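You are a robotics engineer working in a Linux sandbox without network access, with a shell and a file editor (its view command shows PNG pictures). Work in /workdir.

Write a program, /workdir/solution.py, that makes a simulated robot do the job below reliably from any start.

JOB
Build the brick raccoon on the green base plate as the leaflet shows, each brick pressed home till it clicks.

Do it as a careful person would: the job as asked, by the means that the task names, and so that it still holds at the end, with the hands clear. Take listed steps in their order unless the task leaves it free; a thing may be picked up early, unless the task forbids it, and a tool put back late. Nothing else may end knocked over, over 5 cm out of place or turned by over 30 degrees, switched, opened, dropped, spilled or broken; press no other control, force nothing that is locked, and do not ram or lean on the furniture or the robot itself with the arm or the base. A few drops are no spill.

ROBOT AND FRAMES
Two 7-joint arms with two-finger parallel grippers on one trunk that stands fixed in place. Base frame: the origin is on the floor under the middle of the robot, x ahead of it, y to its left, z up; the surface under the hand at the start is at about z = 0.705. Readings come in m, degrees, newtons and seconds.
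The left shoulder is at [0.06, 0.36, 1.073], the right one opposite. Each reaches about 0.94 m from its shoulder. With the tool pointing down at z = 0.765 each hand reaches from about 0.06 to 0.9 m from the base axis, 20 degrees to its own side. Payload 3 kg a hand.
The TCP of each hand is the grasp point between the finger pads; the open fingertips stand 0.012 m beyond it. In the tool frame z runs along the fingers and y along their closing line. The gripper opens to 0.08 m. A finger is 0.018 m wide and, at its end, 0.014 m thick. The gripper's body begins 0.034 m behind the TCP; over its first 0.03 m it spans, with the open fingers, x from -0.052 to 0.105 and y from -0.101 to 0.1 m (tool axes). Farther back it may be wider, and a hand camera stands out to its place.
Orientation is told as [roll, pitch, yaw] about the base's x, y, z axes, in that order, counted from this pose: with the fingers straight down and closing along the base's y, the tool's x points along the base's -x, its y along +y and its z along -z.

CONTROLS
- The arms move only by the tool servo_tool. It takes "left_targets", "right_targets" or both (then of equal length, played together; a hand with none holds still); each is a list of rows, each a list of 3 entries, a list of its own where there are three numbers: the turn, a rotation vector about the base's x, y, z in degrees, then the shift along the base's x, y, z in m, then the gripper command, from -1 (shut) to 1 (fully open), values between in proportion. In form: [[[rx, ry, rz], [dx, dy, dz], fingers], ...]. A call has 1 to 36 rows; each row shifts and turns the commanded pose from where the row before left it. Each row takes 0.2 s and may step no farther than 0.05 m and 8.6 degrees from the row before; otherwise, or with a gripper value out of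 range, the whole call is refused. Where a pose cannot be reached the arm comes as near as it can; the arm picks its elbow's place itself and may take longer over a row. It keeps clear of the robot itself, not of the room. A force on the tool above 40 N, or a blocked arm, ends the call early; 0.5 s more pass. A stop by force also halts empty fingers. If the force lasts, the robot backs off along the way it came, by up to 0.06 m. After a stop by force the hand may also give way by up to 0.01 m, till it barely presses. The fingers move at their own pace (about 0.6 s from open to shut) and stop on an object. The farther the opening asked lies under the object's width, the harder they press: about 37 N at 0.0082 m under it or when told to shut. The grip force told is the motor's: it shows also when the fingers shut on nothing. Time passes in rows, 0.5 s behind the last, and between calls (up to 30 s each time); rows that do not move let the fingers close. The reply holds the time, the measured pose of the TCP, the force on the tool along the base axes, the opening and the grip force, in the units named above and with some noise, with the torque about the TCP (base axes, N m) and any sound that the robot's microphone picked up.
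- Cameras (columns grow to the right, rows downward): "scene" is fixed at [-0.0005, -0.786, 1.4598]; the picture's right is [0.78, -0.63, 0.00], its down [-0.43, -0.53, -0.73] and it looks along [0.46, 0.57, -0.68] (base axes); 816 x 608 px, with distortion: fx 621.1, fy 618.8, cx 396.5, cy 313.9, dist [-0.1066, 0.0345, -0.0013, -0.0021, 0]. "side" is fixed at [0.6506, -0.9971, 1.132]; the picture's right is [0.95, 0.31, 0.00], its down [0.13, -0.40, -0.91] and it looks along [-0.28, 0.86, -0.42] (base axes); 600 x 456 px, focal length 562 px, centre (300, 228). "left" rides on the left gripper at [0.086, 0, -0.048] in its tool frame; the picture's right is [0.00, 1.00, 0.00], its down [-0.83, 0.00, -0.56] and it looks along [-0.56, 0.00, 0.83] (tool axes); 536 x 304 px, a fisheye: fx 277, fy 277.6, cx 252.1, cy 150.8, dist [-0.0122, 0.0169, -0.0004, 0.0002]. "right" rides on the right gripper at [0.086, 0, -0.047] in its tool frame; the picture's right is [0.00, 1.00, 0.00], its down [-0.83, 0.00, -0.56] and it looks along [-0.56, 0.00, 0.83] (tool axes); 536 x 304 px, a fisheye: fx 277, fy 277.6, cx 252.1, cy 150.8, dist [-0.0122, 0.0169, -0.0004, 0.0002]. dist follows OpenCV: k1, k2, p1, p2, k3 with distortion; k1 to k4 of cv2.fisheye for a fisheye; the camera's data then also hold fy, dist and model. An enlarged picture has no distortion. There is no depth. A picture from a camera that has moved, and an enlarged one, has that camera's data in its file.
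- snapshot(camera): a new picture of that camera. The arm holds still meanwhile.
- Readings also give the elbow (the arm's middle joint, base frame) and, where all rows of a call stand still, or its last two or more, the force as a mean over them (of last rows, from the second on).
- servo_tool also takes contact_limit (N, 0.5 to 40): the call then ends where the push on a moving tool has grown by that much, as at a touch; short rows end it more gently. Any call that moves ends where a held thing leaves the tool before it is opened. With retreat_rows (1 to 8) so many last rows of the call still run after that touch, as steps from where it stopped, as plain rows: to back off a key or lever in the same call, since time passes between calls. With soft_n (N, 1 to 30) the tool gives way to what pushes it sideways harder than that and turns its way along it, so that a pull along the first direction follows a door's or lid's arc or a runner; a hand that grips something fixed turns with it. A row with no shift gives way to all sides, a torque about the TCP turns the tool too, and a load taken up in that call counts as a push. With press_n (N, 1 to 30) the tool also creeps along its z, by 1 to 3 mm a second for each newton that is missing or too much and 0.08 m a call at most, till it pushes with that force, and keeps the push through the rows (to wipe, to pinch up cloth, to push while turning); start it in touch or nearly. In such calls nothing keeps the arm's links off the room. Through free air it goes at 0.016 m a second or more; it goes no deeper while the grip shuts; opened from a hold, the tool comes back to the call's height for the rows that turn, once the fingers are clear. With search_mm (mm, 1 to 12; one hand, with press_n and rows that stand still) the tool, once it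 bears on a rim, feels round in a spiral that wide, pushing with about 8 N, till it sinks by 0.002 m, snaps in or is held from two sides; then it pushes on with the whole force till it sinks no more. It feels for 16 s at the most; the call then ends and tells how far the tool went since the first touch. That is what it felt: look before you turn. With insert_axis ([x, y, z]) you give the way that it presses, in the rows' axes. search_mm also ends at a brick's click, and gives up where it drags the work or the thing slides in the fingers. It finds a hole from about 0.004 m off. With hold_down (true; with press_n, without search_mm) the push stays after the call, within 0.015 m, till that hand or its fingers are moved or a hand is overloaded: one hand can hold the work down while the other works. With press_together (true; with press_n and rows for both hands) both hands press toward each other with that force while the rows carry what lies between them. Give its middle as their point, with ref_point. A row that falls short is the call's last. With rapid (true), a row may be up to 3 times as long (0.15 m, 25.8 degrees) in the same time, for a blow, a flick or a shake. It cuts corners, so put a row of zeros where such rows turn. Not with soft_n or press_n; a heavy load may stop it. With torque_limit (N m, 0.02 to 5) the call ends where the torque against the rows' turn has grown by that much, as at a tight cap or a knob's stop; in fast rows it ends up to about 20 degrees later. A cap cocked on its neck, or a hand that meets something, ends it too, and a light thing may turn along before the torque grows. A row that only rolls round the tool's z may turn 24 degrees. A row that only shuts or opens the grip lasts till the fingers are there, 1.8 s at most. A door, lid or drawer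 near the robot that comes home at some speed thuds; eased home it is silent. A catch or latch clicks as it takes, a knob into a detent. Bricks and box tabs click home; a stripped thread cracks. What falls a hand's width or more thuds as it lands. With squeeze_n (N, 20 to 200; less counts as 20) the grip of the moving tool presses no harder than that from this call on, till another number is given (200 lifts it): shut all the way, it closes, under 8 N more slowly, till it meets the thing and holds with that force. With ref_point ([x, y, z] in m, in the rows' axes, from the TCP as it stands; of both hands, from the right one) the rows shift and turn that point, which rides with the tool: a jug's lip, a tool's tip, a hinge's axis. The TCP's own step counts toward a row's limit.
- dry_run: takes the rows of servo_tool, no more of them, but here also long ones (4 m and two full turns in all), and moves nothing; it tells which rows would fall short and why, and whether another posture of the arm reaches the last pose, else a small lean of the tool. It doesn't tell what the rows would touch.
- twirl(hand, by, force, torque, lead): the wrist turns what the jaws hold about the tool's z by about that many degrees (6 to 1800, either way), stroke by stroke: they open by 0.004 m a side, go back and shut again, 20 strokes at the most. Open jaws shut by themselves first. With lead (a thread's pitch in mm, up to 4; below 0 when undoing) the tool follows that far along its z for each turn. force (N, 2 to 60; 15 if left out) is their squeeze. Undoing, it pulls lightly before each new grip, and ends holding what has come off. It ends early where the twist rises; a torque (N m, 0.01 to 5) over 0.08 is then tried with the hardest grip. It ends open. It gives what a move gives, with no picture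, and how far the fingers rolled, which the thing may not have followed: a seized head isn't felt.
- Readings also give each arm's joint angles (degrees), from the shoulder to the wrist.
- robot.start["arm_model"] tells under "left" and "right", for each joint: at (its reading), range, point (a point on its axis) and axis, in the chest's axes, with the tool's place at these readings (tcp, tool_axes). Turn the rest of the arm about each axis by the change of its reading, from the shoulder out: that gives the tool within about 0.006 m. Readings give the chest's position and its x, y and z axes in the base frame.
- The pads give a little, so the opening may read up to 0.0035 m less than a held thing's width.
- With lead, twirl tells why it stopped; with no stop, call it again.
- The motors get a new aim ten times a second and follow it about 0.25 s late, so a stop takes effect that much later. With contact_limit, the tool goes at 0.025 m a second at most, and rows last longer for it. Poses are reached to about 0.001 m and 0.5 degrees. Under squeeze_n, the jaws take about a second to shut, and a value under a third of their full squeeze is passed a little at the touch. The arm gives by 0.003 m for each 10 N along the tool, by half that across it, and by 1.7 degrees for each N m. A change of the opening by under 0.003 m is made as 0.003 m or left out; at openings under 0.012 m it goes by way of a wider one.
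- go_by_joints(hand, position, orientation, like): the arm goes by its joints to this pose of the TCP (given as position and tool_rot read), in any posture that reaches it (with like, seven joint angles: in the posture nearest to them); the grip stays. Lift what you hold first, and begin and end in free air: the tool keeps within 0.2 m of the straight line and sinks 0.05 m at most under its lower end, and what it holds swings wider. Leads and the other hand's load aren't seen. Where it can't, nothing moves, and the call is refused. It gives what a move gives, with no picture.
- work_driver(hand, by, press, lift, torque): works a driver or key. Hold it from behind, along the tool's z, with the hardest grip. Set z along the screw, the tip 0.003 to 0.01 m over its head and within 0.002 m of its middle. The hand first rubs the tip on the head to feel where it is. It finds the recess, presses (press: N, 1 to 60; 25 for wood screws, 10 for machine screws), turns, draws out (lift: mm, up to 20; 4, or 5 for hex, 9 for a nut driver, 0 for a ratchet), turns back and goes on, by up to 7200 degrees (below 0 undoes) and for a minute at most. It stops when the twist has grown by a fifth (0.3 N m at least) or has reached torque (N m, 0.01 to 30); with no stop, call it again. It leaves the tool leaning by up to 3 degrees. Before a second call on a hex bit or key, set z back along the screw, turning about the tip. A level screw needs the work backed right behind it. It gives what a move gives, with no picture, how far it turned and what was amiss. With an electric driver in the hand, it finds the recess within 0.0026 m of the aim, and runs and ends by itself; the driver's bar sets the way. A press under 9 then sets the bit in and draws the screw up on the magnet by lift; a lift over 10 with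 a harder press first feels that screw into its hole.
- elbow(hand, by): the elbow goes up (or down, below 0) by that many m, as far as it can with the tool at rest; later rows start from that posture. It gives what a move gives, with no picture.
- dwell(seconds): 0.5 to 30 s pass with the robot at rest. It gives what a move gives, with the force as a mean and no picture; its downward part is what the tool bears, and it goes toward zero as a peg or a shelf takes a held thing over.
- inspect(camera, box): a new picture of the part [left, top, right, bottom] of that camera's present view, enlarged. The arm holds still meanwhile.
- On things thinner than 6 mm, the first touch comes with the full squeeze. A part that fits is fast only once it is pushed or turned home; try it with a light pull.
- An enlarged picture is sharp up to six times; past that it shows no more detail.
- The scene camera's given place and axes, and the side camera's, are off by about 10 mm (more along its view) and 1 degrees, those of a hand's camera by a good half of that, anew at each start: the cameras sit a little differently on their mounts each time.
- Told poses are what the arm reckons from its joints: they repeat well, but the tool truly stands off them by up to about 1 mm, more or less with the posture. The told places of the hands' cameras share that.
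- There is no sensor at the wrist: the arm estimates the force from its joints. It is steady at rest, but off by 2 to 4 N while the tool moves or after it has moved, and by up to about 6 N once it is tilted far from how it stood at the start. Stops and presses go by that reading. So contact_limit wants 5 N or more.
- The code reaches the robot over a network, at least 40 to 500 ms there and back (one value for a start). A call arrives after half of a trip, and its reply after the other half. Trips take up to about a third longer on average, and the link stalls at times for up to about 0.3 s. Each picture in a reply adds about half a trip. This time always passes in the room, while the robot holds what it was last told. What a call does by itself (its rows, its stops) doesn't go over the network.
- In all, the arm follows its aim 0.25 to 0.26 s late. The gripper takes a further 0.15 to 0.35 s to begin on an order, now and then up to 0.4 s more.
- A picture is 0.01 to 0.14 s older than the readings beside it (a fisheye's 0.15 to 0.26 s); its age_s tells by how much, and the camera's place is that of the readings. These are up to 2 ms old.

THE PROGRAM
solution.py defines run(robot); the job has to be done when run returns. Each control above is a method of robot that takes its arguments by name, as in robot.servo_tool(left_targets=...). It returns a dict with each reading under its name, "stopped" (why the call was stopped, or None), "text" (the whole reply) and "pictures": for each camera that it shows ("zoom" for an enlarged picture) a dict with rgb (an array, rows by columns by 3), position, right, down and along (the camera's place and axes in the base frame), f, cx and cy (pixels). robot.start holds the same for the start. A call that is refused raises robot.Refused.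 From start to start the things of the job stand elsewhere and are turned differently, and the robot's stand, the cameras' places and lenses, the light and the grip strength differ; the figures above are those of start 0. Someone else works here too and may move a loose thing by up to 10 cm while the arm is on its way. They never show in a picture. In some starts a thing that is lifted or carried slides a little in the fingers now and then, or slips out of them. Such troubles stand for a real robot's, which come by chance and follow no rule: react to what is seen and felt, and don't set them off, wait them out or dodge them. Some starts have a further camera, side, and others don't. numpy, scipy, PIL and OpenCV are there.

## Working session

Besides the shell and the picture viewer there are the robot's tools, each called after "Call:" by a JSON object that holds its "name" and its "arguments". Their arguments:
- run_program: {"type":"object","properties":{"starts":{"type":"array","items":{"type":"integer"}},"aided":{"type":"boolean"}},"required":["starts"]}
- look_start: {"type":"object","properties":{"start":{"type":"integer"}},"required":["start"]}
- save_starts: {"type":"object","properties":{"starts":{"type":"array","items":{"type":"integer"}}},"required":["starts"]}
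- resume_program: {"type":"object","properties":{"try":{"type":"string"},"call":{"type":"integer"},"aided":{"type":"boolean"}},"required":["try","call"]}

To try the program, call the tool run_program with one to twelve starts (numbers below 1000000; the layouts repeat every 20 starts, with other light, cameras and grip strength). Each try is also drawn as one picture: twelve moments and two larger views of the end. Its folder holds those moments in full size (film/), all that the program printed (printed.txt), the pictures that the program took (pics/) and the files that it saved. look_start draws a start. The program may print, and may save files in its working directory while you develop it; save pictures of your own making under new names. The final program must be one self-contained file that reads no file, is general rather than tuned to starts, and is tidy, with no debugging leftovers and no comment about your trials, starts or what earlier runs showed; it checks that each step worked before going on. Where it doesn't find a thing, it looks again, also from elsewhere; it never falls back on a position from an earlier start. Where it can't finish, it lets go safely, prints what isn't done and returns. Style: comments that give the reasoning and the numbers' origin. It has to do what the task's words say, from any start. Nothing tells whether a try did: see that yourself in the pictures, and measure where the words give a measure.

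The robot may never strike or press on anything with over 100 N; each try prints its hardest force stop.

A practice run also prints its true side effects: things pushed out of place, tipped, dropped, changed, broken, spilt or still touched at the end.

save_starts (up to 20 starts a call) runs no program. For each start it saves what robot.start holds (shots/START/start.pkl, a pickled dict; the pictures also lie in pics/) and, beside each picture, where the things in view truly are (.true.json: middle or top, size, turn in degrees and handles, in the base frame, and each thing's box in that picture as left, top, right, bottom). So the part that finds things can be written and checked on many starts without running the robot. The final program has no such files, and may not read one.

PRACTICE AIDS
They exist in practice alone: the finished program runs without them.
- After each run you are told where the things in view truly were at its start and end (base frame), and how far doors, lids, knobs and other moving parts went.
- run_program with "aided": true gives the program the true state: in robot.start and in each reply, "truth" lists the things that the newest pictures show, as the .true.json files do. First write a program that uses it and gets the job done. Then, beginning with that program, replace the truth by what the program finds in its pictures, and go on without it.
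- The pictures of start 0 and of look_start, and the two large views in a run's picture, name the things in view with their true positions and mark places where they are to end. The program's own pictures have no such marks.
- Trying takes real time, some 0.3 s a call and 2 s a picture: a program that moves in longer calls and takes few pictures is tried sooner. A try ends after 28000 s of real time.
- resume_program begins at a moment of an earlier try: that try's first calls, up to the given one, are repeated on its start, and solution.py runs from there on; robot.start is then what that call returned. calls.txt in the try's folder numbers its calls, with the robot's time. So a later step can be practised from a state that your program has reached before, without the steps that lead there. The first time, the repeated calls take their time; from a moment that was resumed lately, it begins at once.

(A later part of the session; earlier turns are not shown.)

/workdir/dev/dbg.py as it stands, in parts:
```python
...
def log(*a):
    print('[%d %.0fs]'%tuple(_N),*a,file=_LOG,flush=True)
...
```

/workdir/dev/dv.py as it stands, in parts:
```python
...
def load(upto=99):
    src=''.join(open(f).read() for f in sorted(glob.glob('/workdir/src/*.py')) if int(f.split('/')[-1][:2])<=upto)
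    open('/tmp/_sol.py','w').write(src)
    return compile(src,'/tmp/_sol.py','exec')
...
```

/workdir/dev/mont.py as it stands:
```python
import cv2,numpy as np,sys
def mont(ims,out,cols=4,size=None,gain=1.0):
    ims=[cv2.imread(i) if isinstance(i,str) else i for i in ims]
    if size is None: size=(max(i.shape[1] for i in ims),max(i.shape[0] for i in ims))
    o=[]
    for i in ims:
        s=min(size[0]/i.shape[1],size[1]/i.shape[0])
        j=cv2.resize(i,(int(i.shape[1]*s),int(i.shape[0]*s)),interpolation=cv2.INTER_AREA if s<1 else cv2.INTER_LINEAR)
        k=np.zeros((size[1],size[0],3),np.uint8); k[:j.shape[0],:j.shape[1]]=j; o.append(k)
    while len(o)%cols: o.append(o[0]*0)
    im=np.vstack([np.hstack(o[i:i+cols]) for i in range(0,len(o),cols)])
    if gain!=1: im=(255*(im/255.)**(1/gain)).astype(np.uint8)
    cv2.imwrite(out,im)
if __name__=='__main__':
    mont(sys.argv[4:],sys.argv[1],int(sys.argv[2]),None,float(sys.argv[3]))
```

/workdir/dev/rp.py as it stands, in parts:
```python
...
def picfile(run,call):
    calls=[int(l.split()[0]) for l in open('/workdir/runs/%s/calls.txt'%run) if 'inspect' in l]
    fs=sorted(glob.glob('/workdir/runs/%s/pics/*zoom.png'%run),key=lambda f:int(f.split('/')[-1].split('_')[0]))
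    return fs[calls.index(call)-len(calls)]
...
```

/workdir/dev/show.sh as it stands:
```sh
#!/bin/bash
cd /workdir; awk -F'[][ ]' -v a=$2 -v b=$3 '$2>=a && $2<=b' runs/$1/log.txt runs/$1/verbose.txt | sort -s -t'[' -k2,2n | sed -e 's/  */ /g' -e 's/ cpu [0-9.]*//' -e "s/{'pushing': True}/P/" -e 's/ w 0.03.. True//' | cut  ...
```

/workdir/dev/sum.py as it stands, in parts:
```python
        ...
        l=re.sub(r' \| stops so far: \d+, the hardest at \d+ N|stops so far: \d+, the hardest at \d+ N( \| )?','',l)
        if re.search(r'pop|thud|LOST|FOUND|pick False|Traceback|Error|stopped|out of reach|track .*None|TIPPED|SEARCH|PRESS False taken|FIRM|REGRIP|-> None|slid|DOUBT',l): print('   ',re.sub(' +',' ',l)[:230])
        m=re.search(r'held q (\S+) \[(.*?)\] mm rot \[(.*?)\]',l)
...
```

```bash
cd /workdir && dev/show.sh 021_start110 405 460 230
```

```text
[405 763s] held q 0.84 [ 0.12 0.02 -0.02] mm rot [ 0. -0. -0.]
[405 763s] track {} ('q 0.75', '(0.6653 0.0194 0.7052 y152.3)', 'tilt', [-0.07, 0.04], 'last 0.00')
[406 765s] right 2 {} tool [679.3 12.2 851.5] aim-tool [ 0.15 0.06 -0.15] [ 0.05 -0.03 -0.17] F [0.5 0.1 0.3]
[407 766s] right 3 P tool [679.8 12. 849.2] aim-tool [-0.5 0.15 -3.43] [-0.01 -0. -0.26] F [-1.1 -2.1 6.8]
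[408 768s] right 2 P tool [680.1 12.2 849.1] aim-tool [-0.78 -0.04 -5.53] [-0.01 -0. -0.26] F [-1.7 -2.6 10.1]
[409 769s] right 2 P tool [680.1 12.2 849. ] aim-tool [-1.07 -0.21 -7.63] [-0.05 0.13 -0.26] F [-2.8 -3. 15.1]
[410 770s] right 2 P tool [680.2 12.3 848.9] aim-tool [-1.46 -0.49 -9.73] [-0.05 0.13 -0.26] F [-4.1 -3.8 18.6]
[411 771s] right 2 P tool [680.1 12.3 848.8] aim-tool [ -1.64 -0.66 -11.83] [-0.22 0.22 -0.26] F [-3.7 -3.4 21.5]
[412 772s] right 2 P tool [680.2 12.3 848.7] aim-tool [ -2.03 -0.83 -13.93] [-0.18 0.31 -0.26] F [-5.1 -4.3 24.8]
[413 773s] right 2 P tool [680.2 12.4 848.5] aim-tool [ -2.32 -1.1 -15.93] [-0.26 0.58 -0.27] F [-4.1 -3.2 27.2]
[414 774s] right 2 P tool [680.3 12.4 848.2] aim-tool [ -2.55 -1.18 -16.83] [-0.26 0.58 -0.27] F [-5. -3.7 28.8]
[415 775s] right 2 P tool [680.5 12.5 847.4] aim-tool [ -2.87 -1.36 -17.23] [-0.22 0.67 -0.27] F [-3.6 -4. 30.4]
[416 776s] right 2 P tool [680.5 12.5 847.3] aim-tool [ -2.93 -1.39 -18.33] [-0.22 0.67 -0.27] F [-4.4 -4.3 31.9]
[417 778s] right 2 P tool [680.5 12.5 847.1] aim-tool [ -3.08 -1.48 -19.33] [-0.22 0.67 -0.27] F [-5. -4.8 33.8]
[418 779s] right 2 P tool [680.5 12.5 847. ] aim-tool [ -3.22 -1.56 -20.43] [-0.22 0.67 -0.27] F [-5.9 -5.3 35.7]
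[419 780s] right 2 P tool [680.5 12.5 846.9] aim-tool [ -3.37 -1.65 -21.53] [-0.26 0.81 -0.27] F [-4. -3.8 36.5]
[420 782s] PRESS False taken 2x6 at (0.4 0.1) 3.4|7 3.3|10 3.2|15 3.1|19 3.0|22 2.9|25 2.7|27 2.4|29 1.6|30 1.5|32 1.3|34 1.2|36 1.1|36 1.1|3 drift (0.8 -0.7)
[420 782s] right 5 P tool [680.6 12.5 846.9] aim-tool [-0.1 0. 0. ] [-0.05 -0.09 0. ] F [-0.8 -0.5 3.2]
[421 783s] right 2 {} tool [680.4 12.5 846.6] aim-tool [0.06 0. 0.19] [-0.03 -0.06 0. ] F [ 0.9 -0.7 1.4]
[422 784s] right 2 {} tool [680.6 12.3 846.4] aim-tool [0. 0.13 0.13] [-0.06 -0.12 -0.17] F [ 0.2 -1.6 1.5]
[423 786s] right 2 {} tool [680.6 12.1 846.5] aim-tool [0. 0.21 0.02] [-0.04 -0.08 -0.11] F [ 0.2 -1.5 1.6]
[424 787s] right 2 P tool [680.7 12.1 846.5] aim-tool [-0.1 0.4 -0.73] [-0.1 -0.18 0.24] F [ 0.4 -0.6 1.7]
[425 788s] right 2 P tool [681.2 12.5 846.7] aim-tool [-0.6 0. -3.13] [-0.14 -0.05 0.24] F [ 1. -0.1 6. ]
[426 789s] right 2 P tool [681.4 12.6 846.6] aim-tool [-0.98 -0.21 -5.23] [-0.14 -0.05 0.24] F [1.3 0.8 8.9]
[427 790s] right 2 P tool [681.5 12.7 846.6] aim-tool [-1.37 -0.48 -7.43] [-0.09 0.04 0.24] F [-0.5 -1.1 13.2]
[428 791s] right 2 P tool [681.5 12.7 846.6] aim-tool [-1.67 -0.66 -9.63] [-0.18 0.09 0.24] F [ 0.6 0.6 15. ]
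[429 792s] right 2 P tool [681.5 12.7 846.6] aim-tool [ -1.97 -0.84 -11.83] [-0.22 0.22 0.24] F [-1.8 -1.3 19.4]
[430 794s] right 2 P tool [681.6 12.8 846.5] aim-tool [ -2.37 -1.12 -13.93] [-0.27 0.36 0.24] F [-2.6 -3.5 24. ]
[431 795s] right 2 P tool [681.6 12.8 846.4] aim-tool [ -2.65 -1.29 -16.03] [-0.44 0.45 0.24] F [-1.9 -2.8 26.9]
[432 796s] right 2 P tool [681.6 12.8 846.3] aim-tool [ -2.8 -1.38 -17.13] [-0.4 0.54 0.23] F [-2.7 -3.2 28.5]
[433 797s] right 2 P tool [681.6 12.8 845. ] aim-tool [ -2.95 -1.47 -17.03] [-0.35 0.63 0.23] F [-3.4 -3.4 29.6]
[434 798s] right 2 P tool [681.4 12.7 844. ] aim-tool [ -2.74 -1.36 -17.23] [-0.35 0.63 0.23] F [-4. -3. 27.1]
[435 799s] right 2 P tool [681.7 12.7 843.1] aim-tool [ -3.07 -1.38 -17.53] [-0.4 0.54 0.23] F [-2. -3. 27.6]
[436 800s] right 2 P tool [681.7 12.7 843. ] aim-tool [ -3.11 -1.41 -18.63] [-0.44 0.45 0.24] F [-4.3 -4.3 30.3]
[437 801s] right 2 P tool [681.8 12.8 843. ] aim-tool [ -3.36 -1.6 -19.83] [-0.44 0.45 0.24] F [-4.9 -4.8 32. ]
[438 802s] right 2 P tool [681.7 12.9 840.5] aim-tool [ -3.42 -1.79 -18.53] [-0.48 0.59 0.23] F [-1.4 -2.1 32. ]
[439 804s] right 2 P tool [681.7 12.9 840.5] aim-tool [ -3.25 -1.69 -19.73] [-0.53 0.5 0.24] F [-1.8 -2. 32.6]
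[440 805s] PRESS False taken 2x6 at (0.5 -0.3) 0.7|2 0.9|6 0.8|9 0.8|13 0.8|15 0.8|19 0.7|24 0.6|27 0.5|28 -0.8|30 -1.8|27 -2.7|28 -2.8|30 -2.8|32 -5.3|32 -5.3|33 -5.2|3 drift (0.8 -0.9)
[440 805s] right 5 P tool [681.7 12.9 840.6] aim-tool [ 0. 0. -0.1] [ 0.09 -0.05 0. ] F [1.1 0.1 2.6]
[441 807s] right 2 {} tool [681.6 12.8 840.5] aim-tool [0.06 0.06 0. ] [ 0.06 -0.03 0. ] F [0.8 0. 2.5]
[442 808s] right 2 {} tool [652.1 26.9 840.9] aim-tool [ 0.1 0.3 -0.26] [-0.09 0.12 0.09] F [-1.5 -1. 3.8]
[443 810s] right 2 {} tool [652.2 26.5 840.7] aim-tool [ 0. 0.45 -0.04] [0. 0.04 0.06] F [-1.5 -1.9 2. ]
[444 811s] right 3 P tool [652.2 27.8 844.3] aim-tool [ 0.06 -0.44 1.46] [-0.09 0.04 0.14] F [-0.4 0.1 -0.6]
[445 812s] right 2 P tool [652.4 27.7 842.8] aim-tool [-0.14 -0.34 0.76] [-0.09 0.04 0.14] F [-0.1 -0.9 -0.9]
[446 813s] right 2 P tool [652.4 27.8 840.8] aim-tool [-0.14 -0.44 0.56] [-0.14 0.18 0.24] F [-0.4 -2. 1.5]
[447 814s] right 2 P tool [652.5 27.8 840.8] aim-tool [-0.24 -0.44 -1.64] [-0.14 0.18 0.14] F [-1.2 -2.4 5.1]
[448 815s] right 2 P tool [652.9 28.1 840.7] aim-tool [-0.64 -0.74 -3.74] [-0.14 0.18 0.24] F [-1.9 -2.6 8.5]
[449 816s] right 2 P tool [652.9 28.1 840.7] aim-tool [-0.9 -0.91 -5.94] [-0.18 0.31 0.14] F [-1.2 -3. 13.5]
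[450 818s] right 2 P tool [653.1 28. 840.8] aim-tool [-1.39 -1. -8.24] [-0.18 0.31 0.24] F [-2.4 -3.9 17.3]
[451 819s] right 2 P tool [653.1 28. 840.8] aim-tool [ -1.7 -1.2 -10.44] [-0.27 0.36 0.24] F [-1.9 -2.3 19.1]
[452 820s] right 2 P tool [653.1 28.1 840.8] aim-tool [ -1.99 -1.49 -12.64] [-0.27 0.36 0.24] F [-3.1 -4. 24.2]
[453 821s] right 2 P tool [653.1 28.1 840.8] aim-tool [ -2.28 -1.69 -14.84] [-0.35 0.41 0.24] F [-1.9 -2.2 25.2]
[454 822s] right 2 P tool [653.1 28.1 840.8] aim-tool [ -2.58 -1.88 -17.04] [-0.31 0.49 0.24] F [-4.3 -4.8 32.6]
[455 823s] right 2 P tool [653.1 28.1 840.7] aim-tool [ -2.74 -1.98 -18.14] [-0.31 0.49 0.14] F [-5.1 -5.4 34.5]
[456 825s] PRESS True taken 2x6 at (0.2 -1.0) -1.5|-1 -3.0|-1 -5.0|2 -5.0|5 -5.1|8 -5.1|14 -5.0|17 -5.0|19 -5.0|24 -5.0|25 -5.0|33 -5.1|34 -5.0|4 drift (0.3 -1.1)
[456 825s] right 5 P tool [653. 28.2 840.8] aim-tool [ 0.1 -0.1 -0.1] [ 0.04 -0.14 0. ] F [-1.4 -2.3 3.6]
[457 826s] right 2 {} tool [653.1 28.2 840.7] aim-tool [ 0. -0.06 0. ] [ 0.03 -0.09 0.07] F [-0.5 -2. 2.6]
[458 828s] right 3 {} tool [653. 28.3 870.1] aim-tool [ 0.06 -0.11 0.39] [ 0.02 -0.06 0.04] F [ 0.5 -1.1 1.1]
[459 828s] track {} ('q 0.85', '(0.6667 0.0207 0.7050 y152.1)', 'tilt', [0.03, 0.07], 'last 0.84')
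[459 828s] == FILL step 9: black slope at stud -3
[459 828s] PLAN step 9: black slope at stud -3 -> ('right', 'black', 'slope', '(0.5726 -0.3095 0.7089 y94.2)', 'grip', [0.0, 0.0, 19.5], 'open 41', 'cost 6.3', 'slot')
[460 832s] right 15 {} tool [ 573. -309.7 818.9] aim-tool [-0.27 0.15 -0.31] [ 0.08 0.07 -0.15] F [-1.3 -2.1 2.2]
```

```bash
cd /workdir && ls runs/021_start108 | head -40; sed -n '503,512p' runs/021_start108/calls.txt | cut -c1-250; cat dev/z1.py dev/z2.py dev/dv.py
```

```text
calls.txt
film
film.png
log.txt
pics
printed.txt
solution.py
state_107.pkl
state_128.pkl
state_149.pkl
state_170.pkl
state_194.pkl
state_214.pkl
state_233.pkl
state_254.pkl
state_274.pkl
state_310.pkl
state_329.pkl
state_351.pkl
state_380.pkl
state_39.pkl
state_398.pkl
state_432.pkl
state_455.pkl
state_488.pkl
state_62.pkl
state_80.pkl
verbose.txt
503 987.0 s servo_tool
504 988.4 s servo_tool
505 989.5 s servo_tool
506 990.7 s servo_tool
507 991.9 s servo_tool
508 993.0 s servo_tool
509 994.6 s servo_tool
510 995.8 s servo_tool
511 996.1 s inspect
512 998.2 s servo_tool
import re,pickle,glob,numpy as np
rows=[]
for s in range(6):
    d=pickle.load(open(sorted(glob.glob(f'runs/020_start{s}/state_*.pkl'))[0],'rb')); table=d['scene']['table']
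    txt=open(f'runs/020_start{s}/log.txt').read()
    for blk in txt.split('== FILL')[1:]:
        blk=blk[blk.rfind('pick True'):]
        P=re.findall(r'PRESS (\w+) (\w+) (.*)',blk)
        if len(P)!=1 or P[0][0]!='True': continue
        pre=blk[:blk.find('PRESS')]
        H=[[float(x) for x in (a+' '+b).split()] for a,b in re.findall(r'held q \S+ \[(.*?)\] mm rot \[(.*?)\]',pre)]
        T=[float(x) for x in re.findall(r"'\(\S+ \S+ (\S+) y",pre)]
        if len(H)!=2: continue
        tr=re.findall(r'\((\S+) (\S+) (\S+)\|(\S+) (\S+) (\S+)\)',P[0][2]); home=float(tr[-1][2]); fmax=max(float(t[5]) for t in tr)
        if home>1.5: continue
        h=np.array(H[0])+np.array(H[1])/2
        rows.append((s,P[0][1],home,h[2],(T[-1]-table)*1000,h[4],h[0],fmax))
for sh in ('2x2','slope','2x3','2x6'):
    R=np.array([r[2:] for r in rows if r[1]==sh]); 
    if not len(R): continue
    # tool z = plate z + seat + held depth (tool z is down): error without the pictures
    prior=R[:,0]+R[:,1]+R[:,2]
    print(sh,len(R),'home %.2f+-%.2f'%(R[:,0].mean(),R[:,0].std()),'prior only %.2f+-%.2f'%(prior.mean(),prior.std()),'held dz %.2f+-%.2f'%(R[:,1].mean(),R[:,1].std()),'track dz %.2f+-%.2f'%(R[:,2].mean(),R[:,2].std()),'pitch %.2f+-%.2f'%(R[:,3].mean(),R[:,3].std()), 'corr(fmax,|pitch|) %.2f'%np.corrcoef(R[:,5],abs(R[:,3]))[0,1])
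    if len(R)>8: print('   weights',np.linalg.lstsq(np.c_[R[:,1],R[:,2],np.ones(len(R))],prior,rcond=None)[0].round(2))
print([(r[0],r[2],round(r[3],1),round(r[4],1),round(r[5],1),r[7]) for r in rows if r[1]=='slope'])
print([(r[0],r[2],round(r[5],1),r[7]) for r in rows if r[1]=='2x2'])
from rp import *
rows=[]
for s in range(6):
    run=f'020_start{s}'; txt=open(f'../runs/{run}/log.txt').read()
    for blk in txt.split('== FILL')[1:]:
        plan=re.findall(r"PLAN .*-> \('(\w+)', '\w+', '(\w+)', .*'grip', \[(.*?)\]",blk[:blk.rfind('pick True')])
        blk=blk[blk.rfind('pick True'):]
        P=re.findall(r'PRESS (\w+) (\w+) (.*)',blk)
        if len(P)!=1 or P[0][0]!='True': continue
        pre=blk[:blk.find('PRESS')]
        H=[(int(c),[float(x) for x in (a+' '+b).split()]) for c,a,b in re.findall(r'\[(\d+) \d+s\]   held q \S+ \[(.*?)\] mm rot \[(.*?)\]',pre)]
        if len(H)!=2: continue
        tr=re.findall(r'\((\S+) (\S+) (\S+)\|(\S+) (\S+) (\S+)\)',P[0][2]); home=float(tr[-1][2])
        if home>1.5: continue
        h=np.array(H[0][1])+np.array(H[1][1])/2
        side,shape,g=plan[-1]; tips=float(g.split(',')[2])*MM-TIP
        b=state(run,H[0][0]); arm=b.arms[side=='right']; out=[]; w=float(re.findall(r'pick True w (\S+)',blk)[0])
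        for c,_ in H:
            v=pic(run,c,arm,w); best=None
            for q in range(QUARTERS[shape]):
                G=Grip(shape,q,tips,0)
                if abs(G.width-w)>0.004: continue
                exp=arm.tool@inverse(G.pose)
                f=fit_model(MODELS[shape],exp,[v],[3*MM,0.7*MM,3*MM,0.1,0.03,0.2],arm.tool[:3,:3],reach=2*MM,blockers=arm.fingers())
                if best is None or f.quality>best[0].quality: best=f,exp
            f,exp=best; l=held_pose(v,arm,shape,exp,arm.fingers())
            D=lambda f:inverse(arm.tool)@f.pose@inverse(exp)@arm.tool
            out.append([f.quality,l.quality,*(D(f)[:3,3]*1000),turn_vector(D(l)[:3,:3])[1]])
        o=np.mean(out,0); rows.append((s,shape,home,home+h[2]-o[4],o[0],o[1]-o[0],o[5],o[2],o[4],h[0],max(x[1]-x[0] for x in out)))
pickle.dump(rows,open('/tmp/z2.pkl','wb'))
for sh in ('2x2','slope','2x3','2x6'):
    R=np.array([r[2:] for r in rows if r[1]==sh])
    print(sh,'old %.2f+-%.2f'%(R[:,0].mean(),R[:,0].std()),'tight %.2f+-%.2f'%(R[:,1].mean(),R[:,1].std()),'q min %.2f'%R[:,2].min(),'dq',np.sort(R[:,8])[-5:].round(2),'x %.2f+-%.2f'%(R[:,5].mean(),R[:,5].std()),'z %.2f+-%.2f'%(R[:,6].mean(),R[:,6].std()),'old x %.2f+-%.2f'%(R[:,7].mean(),R[:,7].std()))
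for r in rows:
    if abs(r[3])>0.6 or r[-1]>0.04: print(r[:2],np.round(r[2:],2))
import sys,glob,pickle,json,time
sys.path.insert(0,'/workdir/dev')
def load(upto=99):
    src=''.join(open(f).read() for f in sorted(glob.glob('/workdir/src/*.py')) if int(f.split('/')[-1][:2])<=upto)
    open('/tmp/_sol.py','w').write(src)
    return compile(src,'/tmp/_sol.py','exec')
exec(load())
from mont import mont
np.set_printoptions(precision=4,suppress=True,linewidth=160)
def canvas(view,scale=1,gain=1.4):
    im=(255*(view.rgb[...,::-1].clip(0,255)/255)**(1/gain)).astype(np.uint8).copy()
    return cv2.resize(im,None,fx=scale,fy=scale,interpolation=cv2.INTER_CUBIC) if scale!=1 else im
def draw(im,view,model,T,col=(0,0,255),blockers=(),scale=1):
    k=model.seen(T,view,blockers); px=view.project(carry(T,model.points[k]))
    for p in px: cv2.circle(im,tuple(int(v) for v in np.round(((p+.5)*scale-.5)*16)),int(12*scale**.5),col,-1,cv2.LINE_AA,4)
    return im
def loadpic(path):
    p=json.load(open(path.replace('.png','.json'))); p['rgb']=cv2.imread(path)[...,::-1].copy(); return p
```

```bash
cd /workdir/dev && python -c "
from rp import *
fs=[picfile('021_start108',c) for c in (497,499,511,585)]
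print(fs)
import os
os.system('python mont.py ../view/a.png 2 1.4 '+' '.join(fs))
"; cat ../runs/021_start108/printed.txt; ls ../runs/021_start108/film
```

```text
['/workdir/runs/021_start108/pics/546_zoom.png', '/workdir/runs/021_start108/pics/548_zoom.png', '/workdir/runs/021_start108/pics/560_zoom.png', '/workdir/runs/021_start108/pics/636_zoom.png']
00_0s.png
01_42s.png
02_67s.png
03_144s.png
04_185s.png
05_267s.png
06_338s.png
07_479s.png
08_596s.png
09_815s.png
10_962s.png
11_1095s.png
```

View /workdir/view/a.png

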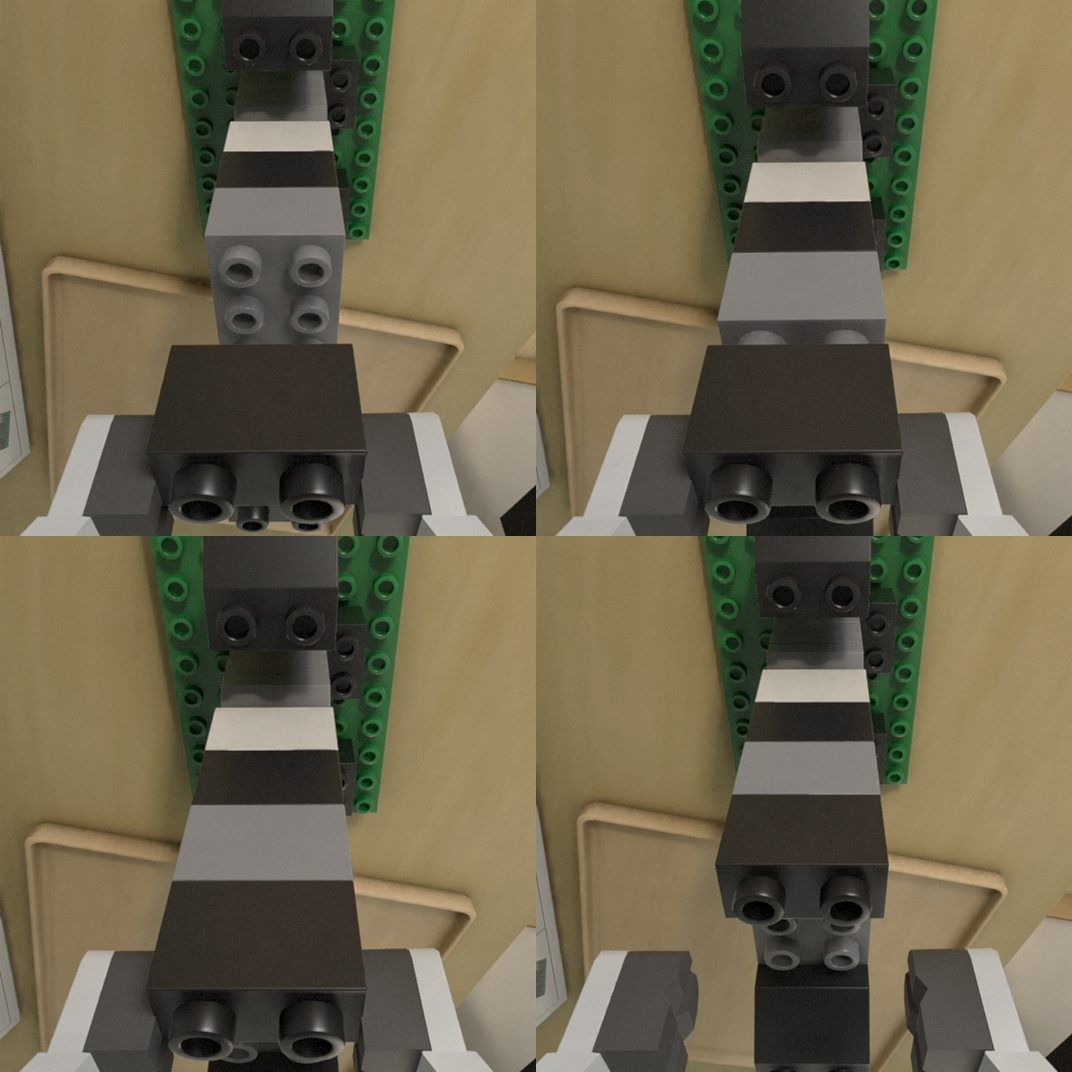

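```bash
cd /workdir && grep -h -o "heard: [^|]*" runs/*/log.txt | sort | uniq -c | sort -rn | head -20; grep -l "pop" runs/*/log.txt runs/*/printed.txt; grep -h -B6 -A14 "pop" runs/02*/log.txt | cut -c1-260 | head -80
```

```text
     39 heard: click
     15 heard: click 
      1 heard: pop
runs/020_start4/log.txt
[259 479s] PLAN step 5: grey slope at stud -3 -> ('left', 'grey', 'slope', '(0.4823 0.2283 0.7052 y23.6)', 'grip', [0.0, 0.0, 19.5], 'open 41', 'cost 0.0', 'slot') cpu 0.0
[262 492s]   pick True w 0.0307
[264 495s]   held q 0.68 [ 0.15  0.46 -0.78] mm rot [-0.    0.7   0.04] cpu 0.1
[264 495s]   track {} ('q 0.80', '(0.6702 -0.0316 0.7055 y-90.3)', 'tilt', [0.04, 0.04], 'last 0.00') cpu 0.6
[266 498s]   held q 0.72 [-0.06  0.11 -0.01] mm rot [-0.    0.17  0.02] cpu 0.1
[266 498s]   track {} ('q 0.80', '(0.6702 -0.0316 0.7054 y-90.3)', 'tilt', [0.06, -0.0], 'last 0.00') cpu 0.5
[270 504s]   servo left 3 {} pos [0.6697, 0.0156, 0.7917] F [-0.6, 0.2, 8.9] w 0.0307 heard: pop
[275 510s]   PRESS True slope (-0.1 0.6 6.2|2 -1 2) (-0.0 0.7 6.2|1 -1 2) (-0.1 0.6 6.2|1 -1 2) (-0.6 -0.2 3.5|-1 0 9) (-0.6 -0.0 1.6|-1 -0 10) (-0.7 -0.0 0.6|-2 0 11) (-0.8 0.1 0.6|-3 1 15) (-0.9 0.3 0.6|-1 1 19) (-1.0 0.3 0.6|1 -0 2)
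[278 512s]   track {} ('q 0.79', '(0.6704 -0.0332 0.7055 y-90.2)', 'tilt', [0.07, 0.08], 'last 0.60') cpu 0.6
[278 512s] == FILL step 5: grey slope at stud +1
[278 512s] PLAN step 5: grey slope at stud +1 -> ('right', 'grey', 'slope', '(0.6395 -0.5104 0.7051 y-27.6)', 'grip', [0.0, 0.0, 19.5], 'open 41', 'cost 0.6', 'slot') cpu 0.0
[281 524s]   notice [('grey', 'slope', 0.76, 0.78)] patches 0 missing 0 cpu 0.9
[281 524s] PLAN step 5: grey slope at stud +1 -> ('right', 'grey', 'slope', '(0.6389 -0.5109 0.7052 y-28.6)', 'grip', [0.0, 0.0, 19.5], 'open 41', 'cost 0.6', 'slot') cpu 0.0
[284 530s]   pick True w 0.0307
[286 534s]   held q 0.92 [ 0.49  0.31 -0.28] mm rot [ 0.03  0.79 -0.01] cpu 0.2
[286 534s]   track {} ('q 0.83', '(0.6698 -0.0331 0.7051 y-90.4)', 'tilt', [-0.11, -0.1], 'last 0.00') cpu 0.5
[288 538s]   held q 0.91 [-0.46 -0.22 -0.27] mm rot [ 0.03  0.26 -0.03] cpu 0.2
[288 538s]   track {} ('q 0.84', '(0.6697 -0.0328 0.7052 y-90.3)', 'tilt', [-0.13, -0.13], 'last 0.00') cpu 0.5
[294 545s]   PRESS True slope (0.1 -0.2 5.6|2 -0 -1) (0.2 0.2 3.0|1 -1 6) (0.2 0.1 2.6|-0 -2 10) (0.5 0.1 0.3|4 -2 9) (0.5 0.1 0.3|3 -3 12) (0.8 0.5 0.2|1 -2 1)
[297 548s]   track {} ('q 0.79', '(0.6688 -0.0335 0.7053 y-90.5)', 'tilt', [-0.15, -0.06], 'last 0.73') cpu 0.5
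[297 548s] == FILL step 5: black slope at stud +4
```

```bash
cd /workdir && python - <<'E'
import re,glob
for d in sorted(glob.glob('runs/021*')):
    t=open(d+'/log.txt').read()
    P=re.findall(r'PRESS (\w+) (\w+) (\w+) at \((.*?)\) (.*) drift',t)
    print(d)
    for p in P:
        if p[2]=='2x6' or p[0]=='False': print('  ',p[0],p[1],p[2],p[3],'  ',p[4])
E
```

```text
runs/021_start106
   True taken 2x6 -0.3 0.0    3.4|7 3.3|11 3.1|16 2.9|22 0.0|20 0.0|1
   False BLOCKED 2x2 0.4 -0.5    4.2|9 4.1|13 4.1|17 4.1|22 4.1|1
   True taken 2x6 -0.1 0.3    3.4|9 3.3|14 3.0|19 2.9|21 0.1|21 0.1|2
   True taken 2x6 0.1 0.1    3.5|9 3.3|11 3.2|17 3.1|20 3.0|24 2.8|28 2.7|31 2.6|32 0.0|28 0.0|-1
runs/021_start107
   True taken 2x6 -0.4 0.0    3.6|7 3.4|10 3.3|14 3.2|17 3.2|21 0.2|19 0.1|2
   True taken 2x6 -0.6 0.0    4.0|10 3.8|13 3.7|16 3.5|20 0.7|19 0.7|2
   True taken 2x6 -0.5 -0.2    4.4|8 3.7|11 3.6|16 3.5|18 3.4|20 3.4|26 3.2|29 3.0|31 2.8|32 0.5|29 0.5|32 -0.3|34 -0.7|34 -2.4|34 -2.4|1
   False BLOCKED slope 0.4 -0.7    5.5|12 5.6|14 5.6|2
   False BLOCKED slope 0.3 -0.3    5.6|10 5.6|1
runs/021_start108
   True taken 2x6 -0.4 0.3    3.4|7 3.3|11 3.1|17 3.0|21 0.3|21 0.3|1
   True taken 2x6 0.4 0.3    3.5|7 3.5|13 3.3|16 3.1|21 0.4|18 0.5|1
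   True taken 2x6 -0.3 0.3    3.4|8 3.2|12 3.1|18 3.0|23 2.8|27 2.7|29 -0.1|28 -0.1|2
   False BLOCKED slope 0.0 -1.0    3.6|5 3.6|9 3.6|13 3.4|16 3.3|20 2.5|-2
   False taken slope 0.3 -0.3    0.6|-3 -0.6|-1 -0.8|3 -0.9|6 -0.9|13 -0.9|16 -0.9|19 -1.0|24 -1.2|27 -1.3|28 -1.4|33 -1.8|34 -1.9|35 -1.9|-2 -1.9|-3
   False taken slope 0.2 0.1    -0.6|-4 -2.2|-0 -2.2|4 -2.3|8 -2.3|13 -2.0|15 -2.0|20 -2.0|25 -2.1|30 -2.2|31 -2.2|33 -6.3|28 -6.4|32 -6.4|33 -6.4|35 -6.4|2
   False taken slope -0.0 -0.0    -0.0|-2 -2.8|-2 -4.3|-1 -6.8|-1 -7.3|4 -7.3|8 -7.3|12 -7.3|15 -7.4|20 -7.5|25 -7.5|29 -7.6|30 -7.7|32 -7.7|-0
   False taken slope -0.0 -0.0    -0.1|-1 -1.7|-1 -4.6|-1 -6.2|-1 -7.8|3 -7.8|5 -7.9|9 -7.9|15 -7.8|19 -7.9|22 -8.0|25 -8.0|30 -8.0|-1
runs/021_start109
   True taken 2x6 -0.2 -0.2    3.4|3 3.2|8 3.1|14 3.0|16 2.9|20 0.2|19 0.2|-1
   False BLOCKED slope 0.5 -0.2    3.8|5 3.8|10 3.8|13 3.6|16 3.6|20 3.5|23 3.6|0
   True taken 2x6 -0.3 -0.1    3.5|5 3.3|9 3.2|12 3.0|16 2.7|19 0.1|18 -0.0|-2
   True taken 2x6 0.5 -0.3    3.4|5 3.3|6 3.2|10 3.1|15 3.0|18 3.0|20 2.9|24 2.9|26 2.9|28 2.8|30 2.7|31 -0.0|31 -0.0|32 -0.1|-0
runs/021_start110
   True taken 2x6 -0.5 0.1    3.4|8 3.3|11 3.1|15 3.0|18 2.9|22 0.6|21 0.3|25 -0.1|28 -0.1|2
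   True taken 2x6 -0.3 -0.2    4.0|8 3.9|11 3.7|15 3.6|18 3.2|22 0.8|20 0.8|1
   False taken 2x6 0.4 0.1    3.4|7 3.3|10 3.2|15 3.1|19 3.0|22 2.9|25 2.7|27 2.4|29 1.6|30 1.5|32 1.3|34 1.2|36 1.1|36 1.1|3
   False taken 2x6 0.5 -0.3    0.7|2 0.9|6 0.8|9 0.8|13 0.8|15 0.8|19 0.7|24 0.6|27 0.5|28 -0.8|30 -1.8|27 -2.7|28 -2.8|30 -2.8|32 -5.3|32 -5.3|33 -5.2|3
   True taken 2x6 0.2 -1.0    -1.5|-1 -3.0|-1 -5.0|2 -5.0|5 -5.1|8 -5.1|14 -5.0|17 -5.0|19 -5.0|24 -5.0|25 -5.0|33 -5.1|34 -5.0|4
runs/021_start111
   True taken 2x6 -0.4 0.1    3.7|7 3.6|11 3.4|14 3.3|17 3.0|20 0.6|19 0.5|24 0.2|27 0.2|1
   False BLOCKED 2x2 0.3 -0.3    3.7|6 3.7|10 3.7|13 3.6|16 3.5|20 3.4|23 3.4|-0
   False BLOCKED slope 0.3 -1.1    3.5|6 3.5|10 3.5|13 3.5|15 3.5|20 3.4|22 3.4|1
   True taken 2x6 0.1 0.4    3.7|6 3.6|10 3.5|14 3.3|17 3.2|20 0.2|19 0.2|1
   True taken 2x6 0.3 0.0    3.5|5 3.5|10 3.4|12 3.4|15 3.3|20 3.2|23 3.1|26 3.1|28 3.0|29 2.9|31 2.9|32 2.6|33 -0.3|29 -0.4|0
```

```bash
cd /workdir && dev/show.sh 021_start111 102 116 420; echo; dev/show.sh 021_start111 314 324 300; sed -i "s/^        if re.search(r'pop/        if ' elbow ' not in l and re.search(r'pop/" dev/sum.py; python dev/sum.py 02 | grep -v "^==" | grep "held q" | head -30
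```

```text
[102 222s] elbow {'hand': 'left', 'by': 0.2} [0, -28, -20, 149, -11, 58, -11] [0.4205, 0.4993, 1.051] left hand out of reach, approached as far as the arm can: row 1
[103 227s] right 20 {} tool [502.3 -21.3 816. ] aim-tool [0. 0. 0.] [0. 0. 0.] F [ 0. 0.8 -0.1] w 0.0419 True
[104 227s] notice [('grey', '2x6', 0.84, 0.81)] patches 2 missing 0
[104 227s] PLAN step 3: grey 2x6 at stud -1 -> ('right', 'grey', '2x6', '(0.5021 -0.0220 0.7048 y99.8)', 'grip', [0.0, 0.0, 19.5], 'open 41', 'cost 0.0', 'slot')
[105 235s] right 6 {} tool [502.6 -22.3 749.2] aim-tool [-0.31 0.17 0.42] [0. 0. 0.11] F [-0.1 1.3 1.6] w 0.0419 True
[106 237s] right 2 {'contact_limit': 9} tool [501.7 -21.8 723.6] aim-tool [ 0.27 -0.16 0.48] [0. 0. 0.05] F [1.1 2. 2.2] w 0.0419 True
[107 239s] pick True w 0.0311
[107 239s] right 2 {} tool [501.6 -21.8 723.6] aim-tool [ 0.24 -0.1 0.31] [0. 0. 0.03] F [1.3 2. 2.4]
[108 241s] servo right 13 {} pos [0.613, -0.0086, 0.762] F [0.5, 2.6, -0.2] w 0.0 stopped in row 8 (right hand): the held thing left the tool; the commanded pose is now the measured one
[108 241s] right 13 {} tool [613. -8.6 762. ] aim-tool [0. 0. 0.] [0. 0. 0.] F [ 0.5 2.6 -0.2] w 0.0 False
[109 245s] right 15 {} tool [ 633. -9.3 1009.4] aim-tool [0. 0.45 0.32] [ 0.18 -0. -0. ] F [-0.1 1.5 -1.3] w 0.0799 True
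[110 245s] track {} ('q 0.78', '(0.7120 0.0092 0.7045 y31.6)', 'tilt', [0.11, 0.03], 'last 0.74')
[110 245s] notice [('grey', '2x6', 0.87, 0.72), ('grey', '2x2', 0.84, 0.7)] patches 6 missing 0
[110 245s] SEARCH done, missing 0
[110 245s] LOST handled
[110 245s] PLAN step 3: grey 2x6 at stud -1 -> ('right', 'grey', '2x6', '(0.5631 -0.0163 0.7050 y77.9)', 'grip', [0.0, 0.0, 19.5], 'open 41', 'cost 0.0', 'slot')
[111 261s] right 17 {} tool [562.4 -16.2 814.5] aim-tool [ 0.45 -0.09 -0.02] [-0.12 -0.24 0.14] F [-0.2 0.9 -0.1] w 0.041 True
[112 261s] notice [('grey', '2x6', 0.84, 0.79)] patches 0 missing 0
[112 261s] PLAN step 3: grey 2x6 at stud -1 -> ('right', 'grey', '2x6', '(0.5632 -0.0163 0.7051 y77.9)', 'grip', [0.0, 0.0, 19.5], 'open 41', 'cost 0.0', 'slot')
[113 266s] right 5 {} tool [562.8 -16.2 750.1] aim-tool [ 0.28 -0.08 -0.03] [ 0.13 -0.03 0.13] F [0.6 0.8 1.4] w 0.041 True
[114 268s] right 2 {'contact_limit': 9} tool [563.1 -16.5 724.1] aim-tool [0.09 0.12 0.3 ] [ 0.13 -0.03 0.13] F [0.7 1.2 1. ] w 0.041 True
[115 270s] pick True w 0.031
[115 270s] right 2 {} tool [563.1 -16.4 724.3] aim-tool [0.06 0.01 0.06] [0.1 0.05 0.08] F [0.8 1.4 1.1] w 0.031 True
[116 273s] right 10 {} tool [697.7 0.8 780.5] aim-tool [ 0.44 0.02 -0.33] [-0.09 0.02 -0.19] F [0.3 1. 0.5] w 0.031 True

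[314 626s] left 5 {} tool [677.1 474.9 750.3] aim-tool [ 0.18 0.01 -0.2 ] [ 0.06 0.17 -0.08] F [ 0. 1.6 -0.3] w 0.0419 True
[315 628s] left 2 {'contact_limit': 9} tool [677.8 475.3 719.3] aim-tool [-0.28 -0.25 0.13] [ 0.06 0.17 -0.02] F [0.4 0.3 0. ] w 0.0419 True
[316 630s] pick True w 0.0311
[316 630s] left 2 {} tool [677.3 475. 719.6] aim-tool [ 0.15 0.03 -0.11] [-0.11 -0.03 -0.08] F [0.8 0.4 0.2]
[317 634s] left 11 {} tool [636.4 242.1 759.9] aim-tool [ 0.34 -0.07 -0.33] [ 0.05 -0.12 0.18] F [-0.1 0.7 -1. ]
[318 634s] held q 0.88 [ 2.96 -0.19 -3.07] mm rot [ 0. -3.74 -0. ]
[319 637s] servo left 2 {'contact_limit': 8} pos [0.638, 0.24, 0.7256] F [0.6, 0.9, -0.4] w 0.0311 stopped in row 2 (left hand): the force on the tool changed by as much as was asked; the commanded pose now lies on the row's line, as far along as the tool got
[319 637s] left 2 {'contact_limit': 8} tool [638. 240. 725.6] aim-tool [0. 0. 0.] [0. 0. 0.] F [ 0.6 0.9 -0.4] w 0.0311 False
[320 638s] left 2 {} tool [638.1 240. 725.4] aim-tool [-0.06 0. 0.13] [0. 0. 0.] F [ 0.5 0.9 -0.3]
[321 640s] PLAN step 5: grey slope at stud +1 -> ('left', 'grey', 'slope', '(0.6411 0.2329 0.7099 y-155.5)', 'grip', [0.0, 0.0, 19.5], 'open 41', 'cost 0.0', 'slot')
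[321 640s] left 3 {} tool [638.1 239.9 755.6] aim-tool [-0.04 0.06 -0.05] [0. 0. 0.] F [ 1.3 -0.5 -0.3]
[322 644s] left 16 {} tool [641.8 232.9 819.8] aim-tool [-0.48 -0.01 -0.26] [ 0.01 0.15 -0.15] F [-0.1 1.3 0.5]
[323 644s] notice [('grey', 'slope', 0.73, 0.95)] patches 1 missing 0
[323 644s] PLAN step 5: grey slope at stud +1 -> ('left', 'grey', 'slope', '(0.6425 0.2296 0.7099 y-156.1)', 'grip', [0.0, 0.0, 19.5], 'open 41', 'cost 0.0', 'slot')
[324 649s] left 5 {} tool [642.6 229.9 754.5] aim-tool [-0.08 -0.18 0.24] [0. 0. 0.18] F [ 1.4 2. -0.1]
    [43 116s] held q 0.85 [ 0.55 0.3 -1.07] mm rot [-0.05 -1.25 0.02] cpu 0.2
    [300 596s] held q 0.79 [-1.91 0.62 1.05] mm rot [ 0.09 1.61 -0.01] cpu 0.1
    [410 768s] held q 0.85 [-1.64 0.04 3.55] mm rot [ 0.02 0.85 -0.07] cpu 0.2
    [455 856s] held q 0.78 [-2.51 -0.1 -0.23] mm rot [ 0.03 0.69 -0.04] cpu 0.2
    [457 859s] held q 0.53 [-0.16 0.34 -0.12] mm rot [-0. 0.47 0.03] cpu 0.2
    [507 936s] held q 0.80 [0.25 0.54 0.37] mm rot [-0.02 -1.14 0.05] cpu 0.2
    [189 345s] held q 0.88 [-0.41 -0.3 0.85] mm rot [ 0.03 1.41 -0.06] cpu 0.2
    [309 539s] held q 0.85 [-0.07 -0.03 0.63] mm rot [-0.11 1.22 0.11] cpu 0.2
    [311 542s] held q 0.62 [-0.02 0.03 0.38] mm rot [-0.08 1.04 0.07] cpu 0.2
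    [340 587s] held q 0.59 [-0.07 0.02 0.15] mm rot [-0. 0.07 0.02] cpu 0.2
    [423 723s] held q 0.91 [0.3 0.14 3.09] mm rot [-0.01 -0.41 -0.06] cpu 0.2
    [83 178s] held q 0.90 [-0.4 0.36 -0.15] mm rot [-0. 1.18 0.04] cpu 0.2
    [131 244s] held q 0.89 [ 0.48 0.64 -0.76] mm rot [-0.08 -1.02 0.14] cpu 0.2
    [171 312s] held q 0.87 [0.19 0.64 0.31] mm rot [0.01 1.08 0.06] cpu 0.2
    [173 315s] held q 0.71 [ 0.13 0.14 -0.31] mm rot [ 0.04 2.12 -0.01] cpu 0.2
    [212 371s] held q 0.91 [-0.94 0.39 -0.15] mm rot [0.03 1.39 0.02] cpu 0.2
    [235 403s] held q 0.81 [-0.82 0.21 0.62] mm rot [-0.04 1.95 0.06] cpu 0.1
    [250 431s] held q 0.86 [0.37 0.64 0.5 ] mm rot [-0.01 2.05 0.07] cpu 0.1
    [259 440s] held q 0.73 [ 0.75 0.1 -0.9 ] mm rot [ 0.02 -2.95 -0. ] cpu 0.1
    [343 573s] held q 0.81 [-0.33 0.2 0.7 ] mm rot [ 0. 1.1 -0.01] cpu 0.2
    [83 182s] held q 0.87 [-0.76 -0.09 -0.22] mm rot [ 0.01 1.34 -0.01] cpu 0.2
    [130 258s] held q 0.90 [ 0.09 -0. -0.14] mm rot [-0.11 -1.12 0.07] cpu 0.2
    [171 338s] held q 0.87 [0.2 0.04 0.31] mm rot [ 0.08 1.55 -0.05] cpu 0.2
    [192 374s] held q 0.85 [-0.95 -0.27 0.13] mm rot [-0.08 1.15 0.03] cpu 0.1
    [242 458s] held q 0.88 [-0.36 -0.21 0.02] mm rot [ 0.04 1.27 -0.05] cpu 0.1
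    [275 510s] held q 0.64 [0.25 0.1 0. ] mm rot [-0.03 -1.69 0.03] cpu 0.1
    [282 518s] held q 0.59 [-0.03 0.27 0.18] mm rot [-0.01 -0.88 0.02] cpu 0.2
    [311 565s] held q 0.75 [ 0.76 -0.15 -0.99] mm rot [-0.01 -2.76 0. ] cpu 0.1
    [313 568s] held q 0.76 [-0.55 0.08 0.36] mm rot [-0.01 2.43 0.02] cpu 0.1
    [409 727s] held q 0.90 [ 0.55 -0.01 -0.35] mm rot [-0.01 -1.94 0.04] cpu 0.2
```

```bash
cd /workdir && python - <<'E'
import re,glob,collections,numpy as np,pickle
R=collections.defaultdict(list); Q=[]
for d in sorted(glob.glob('runs/02[01]*')):
    t=open(d+'/log.txt').read()
    for blk in t.split('== FILL')[1:]:
        name=blk.split('\n')[0].strip()
        m=re.findall(r"track \{\} \('q (\S+)', .*'last (\S+)'",blk)
        if m: R[name].append(float(m[-1][1])); Q.append(float(m[-1][0]))
for k,v in R.items(): print(k,np.sort(v)[:6])
print(np.sort(Q)[:10])
d=pickle.load(open('shots/0/start.pkl','rb'))
for s in ('left','right'):
    m=d['arm_model'][s]; print({k:np.round(v,3).tolist() for k,v in m.items()})
E
```

```text
step 2: black 2x3 at stud -3 [0.7  0.72 0.75 0.75 0.76 0.76]
step 2: black 2x3 at stud +1 [0.62 0.73 0.73 0.74 0.76 0.76]
step 2: grey 2x2 at stud +4 [0.75 0.77 0.8  0.83 0.83 0.83]
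step 3: grey 2x6 at stud -1 [0.78 0.81 0.83 0.83 0.84 0.86]
step 3: black 2x2 at stud +4 [0.64 0.68 0.71 0.71 0.72 0.73]
step 4: white 2x2 at stud -1 [0.75 0.78 0.79 0.79 0.79 0.84]
step 4: grey 2x2 at stud -3 [0.68 0.7  0.71 0.72 0.72 0.76]
step 4: grey 2x2 at stud +1 [0.7  0.73 0.76 0.76 0.77 0.78]
step 4: grey 2x2 at stud +4 [0.72 0.77 0.78 0.79 0.8  0.83]
step 5: white 2x2 at stud -1 [0.68 0.7  0.72 0.74 0.74 0.78]
step 5: grey slope at stud -3 [0.53 0.55 0.59 0.59 0.6  0.62]
step 5: grey slope at stud +1 [0.61 0.71 0.73 0.74 0.76 0.77]
step 5: black slope at stud +4 [0.54 0.61 0.63 0.71 0.71 0.73]
step 6: white 2x6 at stud -1 [0.22 0.81 0.82 0.83 0.87 0.88]
step 7: grey 2x2 at stud -1 [0.26 0.61 0.68 0.7  0.75 0.75]
step 7: black 2x2 at stud -3 [0.57 0.58 0.69 0.71 0.74 0.77]
step 7: black 2x2 at stud +1 [0.73 0.75 0.78 0.79 0.81 0.83]
step 8: grey 2x6 at stud -1 [0.   0.78 0.8  0.8  0.82 0.83]
step 9: black slope at stud -3 [0.28 0.6  0.61 0.61 0.67 0.72]
step 9: black slope at stud +1 [0.63 0.74 0.75 0.75 0.76 0.76]
[0.58 0.61 0.64 0.66 0.67 0.68 0.69 0.69 0.7  0.7 ]Traceback (most recent call last):
  File "<stdin>", line 13, in <module>
    return _wrapfunc(a, 'round', decimals=decimals, out=out)
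    return _wrapit(obj, method, *args, **kwds)
    result = getattr(arr, method)(*args, **kwds)
numpy._core._exceptions._UFuncOutputCastingError: Cannot cast ufunc 'multiply' output from dtype('float64') to dtype('bool') with casting rule 'same_kind'
```

```bash
cd /workdir && python - <<'E'
import re,glob,collections,numpy as np,pickle
for d in sorted(glob.glob('runs/02[01]*')):
    t=open(d+'/log.txt').read()
    for blk in t.split('== FILL')[1:]:
        name=blk.split('\n')[0].strip()
        m=re.findall(r"\[(\d+) \d+s\]   track \{\} \('q (\S+)', (.*)'last (\S+)'",blk)
        if m and float(m[-1][3])<0.45: print(d,name,m[-1], blk.count('PRESS True'))
d=pickle.load(open('shots/0/start.pkl','rb'))
for s in ('left','right'):
    m=d['arm_model'][s]; print(m)
E
```

```text
runs/020_start2 step 8: grey 2x6 at stud -1 ('409', '0.73', "'(0.5883 -0.0189 0.7069 y-101.2)', 'tilt', [0.4, -0.19], ", '0.00') 0
runs/020_start4 step 6: white 2x6 at stud -1 ('335', '0.58', "'(0.6702 -0.0339 0.7057 y-89.9)', 'tilt', [0.1, -0.22], ", '0.22') 1
runs/020_start4 step 7: grey 2x2 at stud -1 ('351', '0.61', "'(0.6699 -0.0333 0.7059 y-90.0)', 'tilt', [0.58, -0.11], ", '0.26') 1
runs/020_start4 step 9: black slope at stud -3 ('456', '0.64', "'(0.6680 -0.0319 0.7053 y-90.1)', 'tilt', [0.11, 0.18], ", '0.28') 1
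{'at': [18.07, 5.46, 4.41, 121.89, -0.52, 52.69, 22.64], 'range': [[-164.0, 164.0], [-99.0, 99.0], [-164.0, 164.0], [6.0, 174.0], [-164.0, 164.0], [-33.0, 179.0], [-209.0, 119.0]], 'point': [[0.06, 0.36, 0.0], [0.06, 0.36, 0.0], [0.0886, 0.3507, 0.3146], [0.1645, 0.3192, 0.3067], [0.4924, 0.1823, 0.1395], [0.4924, 0.1823, 0.1395], [0.5735, 0.1482, 0.0324]], 'axis': [[0.0, 0.0, -1.0], [0.3102, 0.9507, 0.0], [-0.0905, 0.0295, -0.9955], [0.3821, 0.9241, -0.0073], [-0.7331, 0.3079, 0.6064], [0.3872, 0.922, -0.0002], [0.0004, 0.0, 1.0]], 'slides': [False, False, False, False, False, False, False], 'tcp': [0.5734, 0.1482, -0.0676], 'tool_axes': [[-1.0, 0.0025, 0.0004], [0.0025, 1.0, 0.0], [-0.0004, 0.0, -1.0]]}
{'at': [-11.15, -9.62, 0.41, 135.14, 0.07, 54.49, -10.76], 'range': [[-164.0, 164.0], [-99.0, 99.0], [-164.0, 164.0], [6.0, 174.0], [-164.0, 164.0], [-33.0, 179.0], [-209.0, 119.0]], 'point': [[0.06, -0.36, 0.0], [0.06, -0.36, 0.0], [0.0082, -0.3498, 0.3116], [0.0881, -0.3649, 0.3253], [0.4422, -0.4323, 0.1694], [0.4422, -0.4323, 0.1694], [0.5286, -0.4488, 0.0624]], 'axis': [[0.0, 0.0, 1.0], [0.1934, 0.9811, 0.0], [-0.164, 0.0323, 0.9859], [0.1865, 0.9825, -0.0012], [0.7995, -0.1525, -0.581], [0.1872, 0.9823, -0.0002], [-0.0002, -0.0001, -1.0]], 'slides': [False, False, False, False, False, False, False], 'tcp': [0.5286, -0.4488, -0.0376], 'tool_axes': [[-1.0, 0.0006, 0.0002], [0.0006, 1.0, -0.0001], [-0.0002, -0.0001, -1.0]]}
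```

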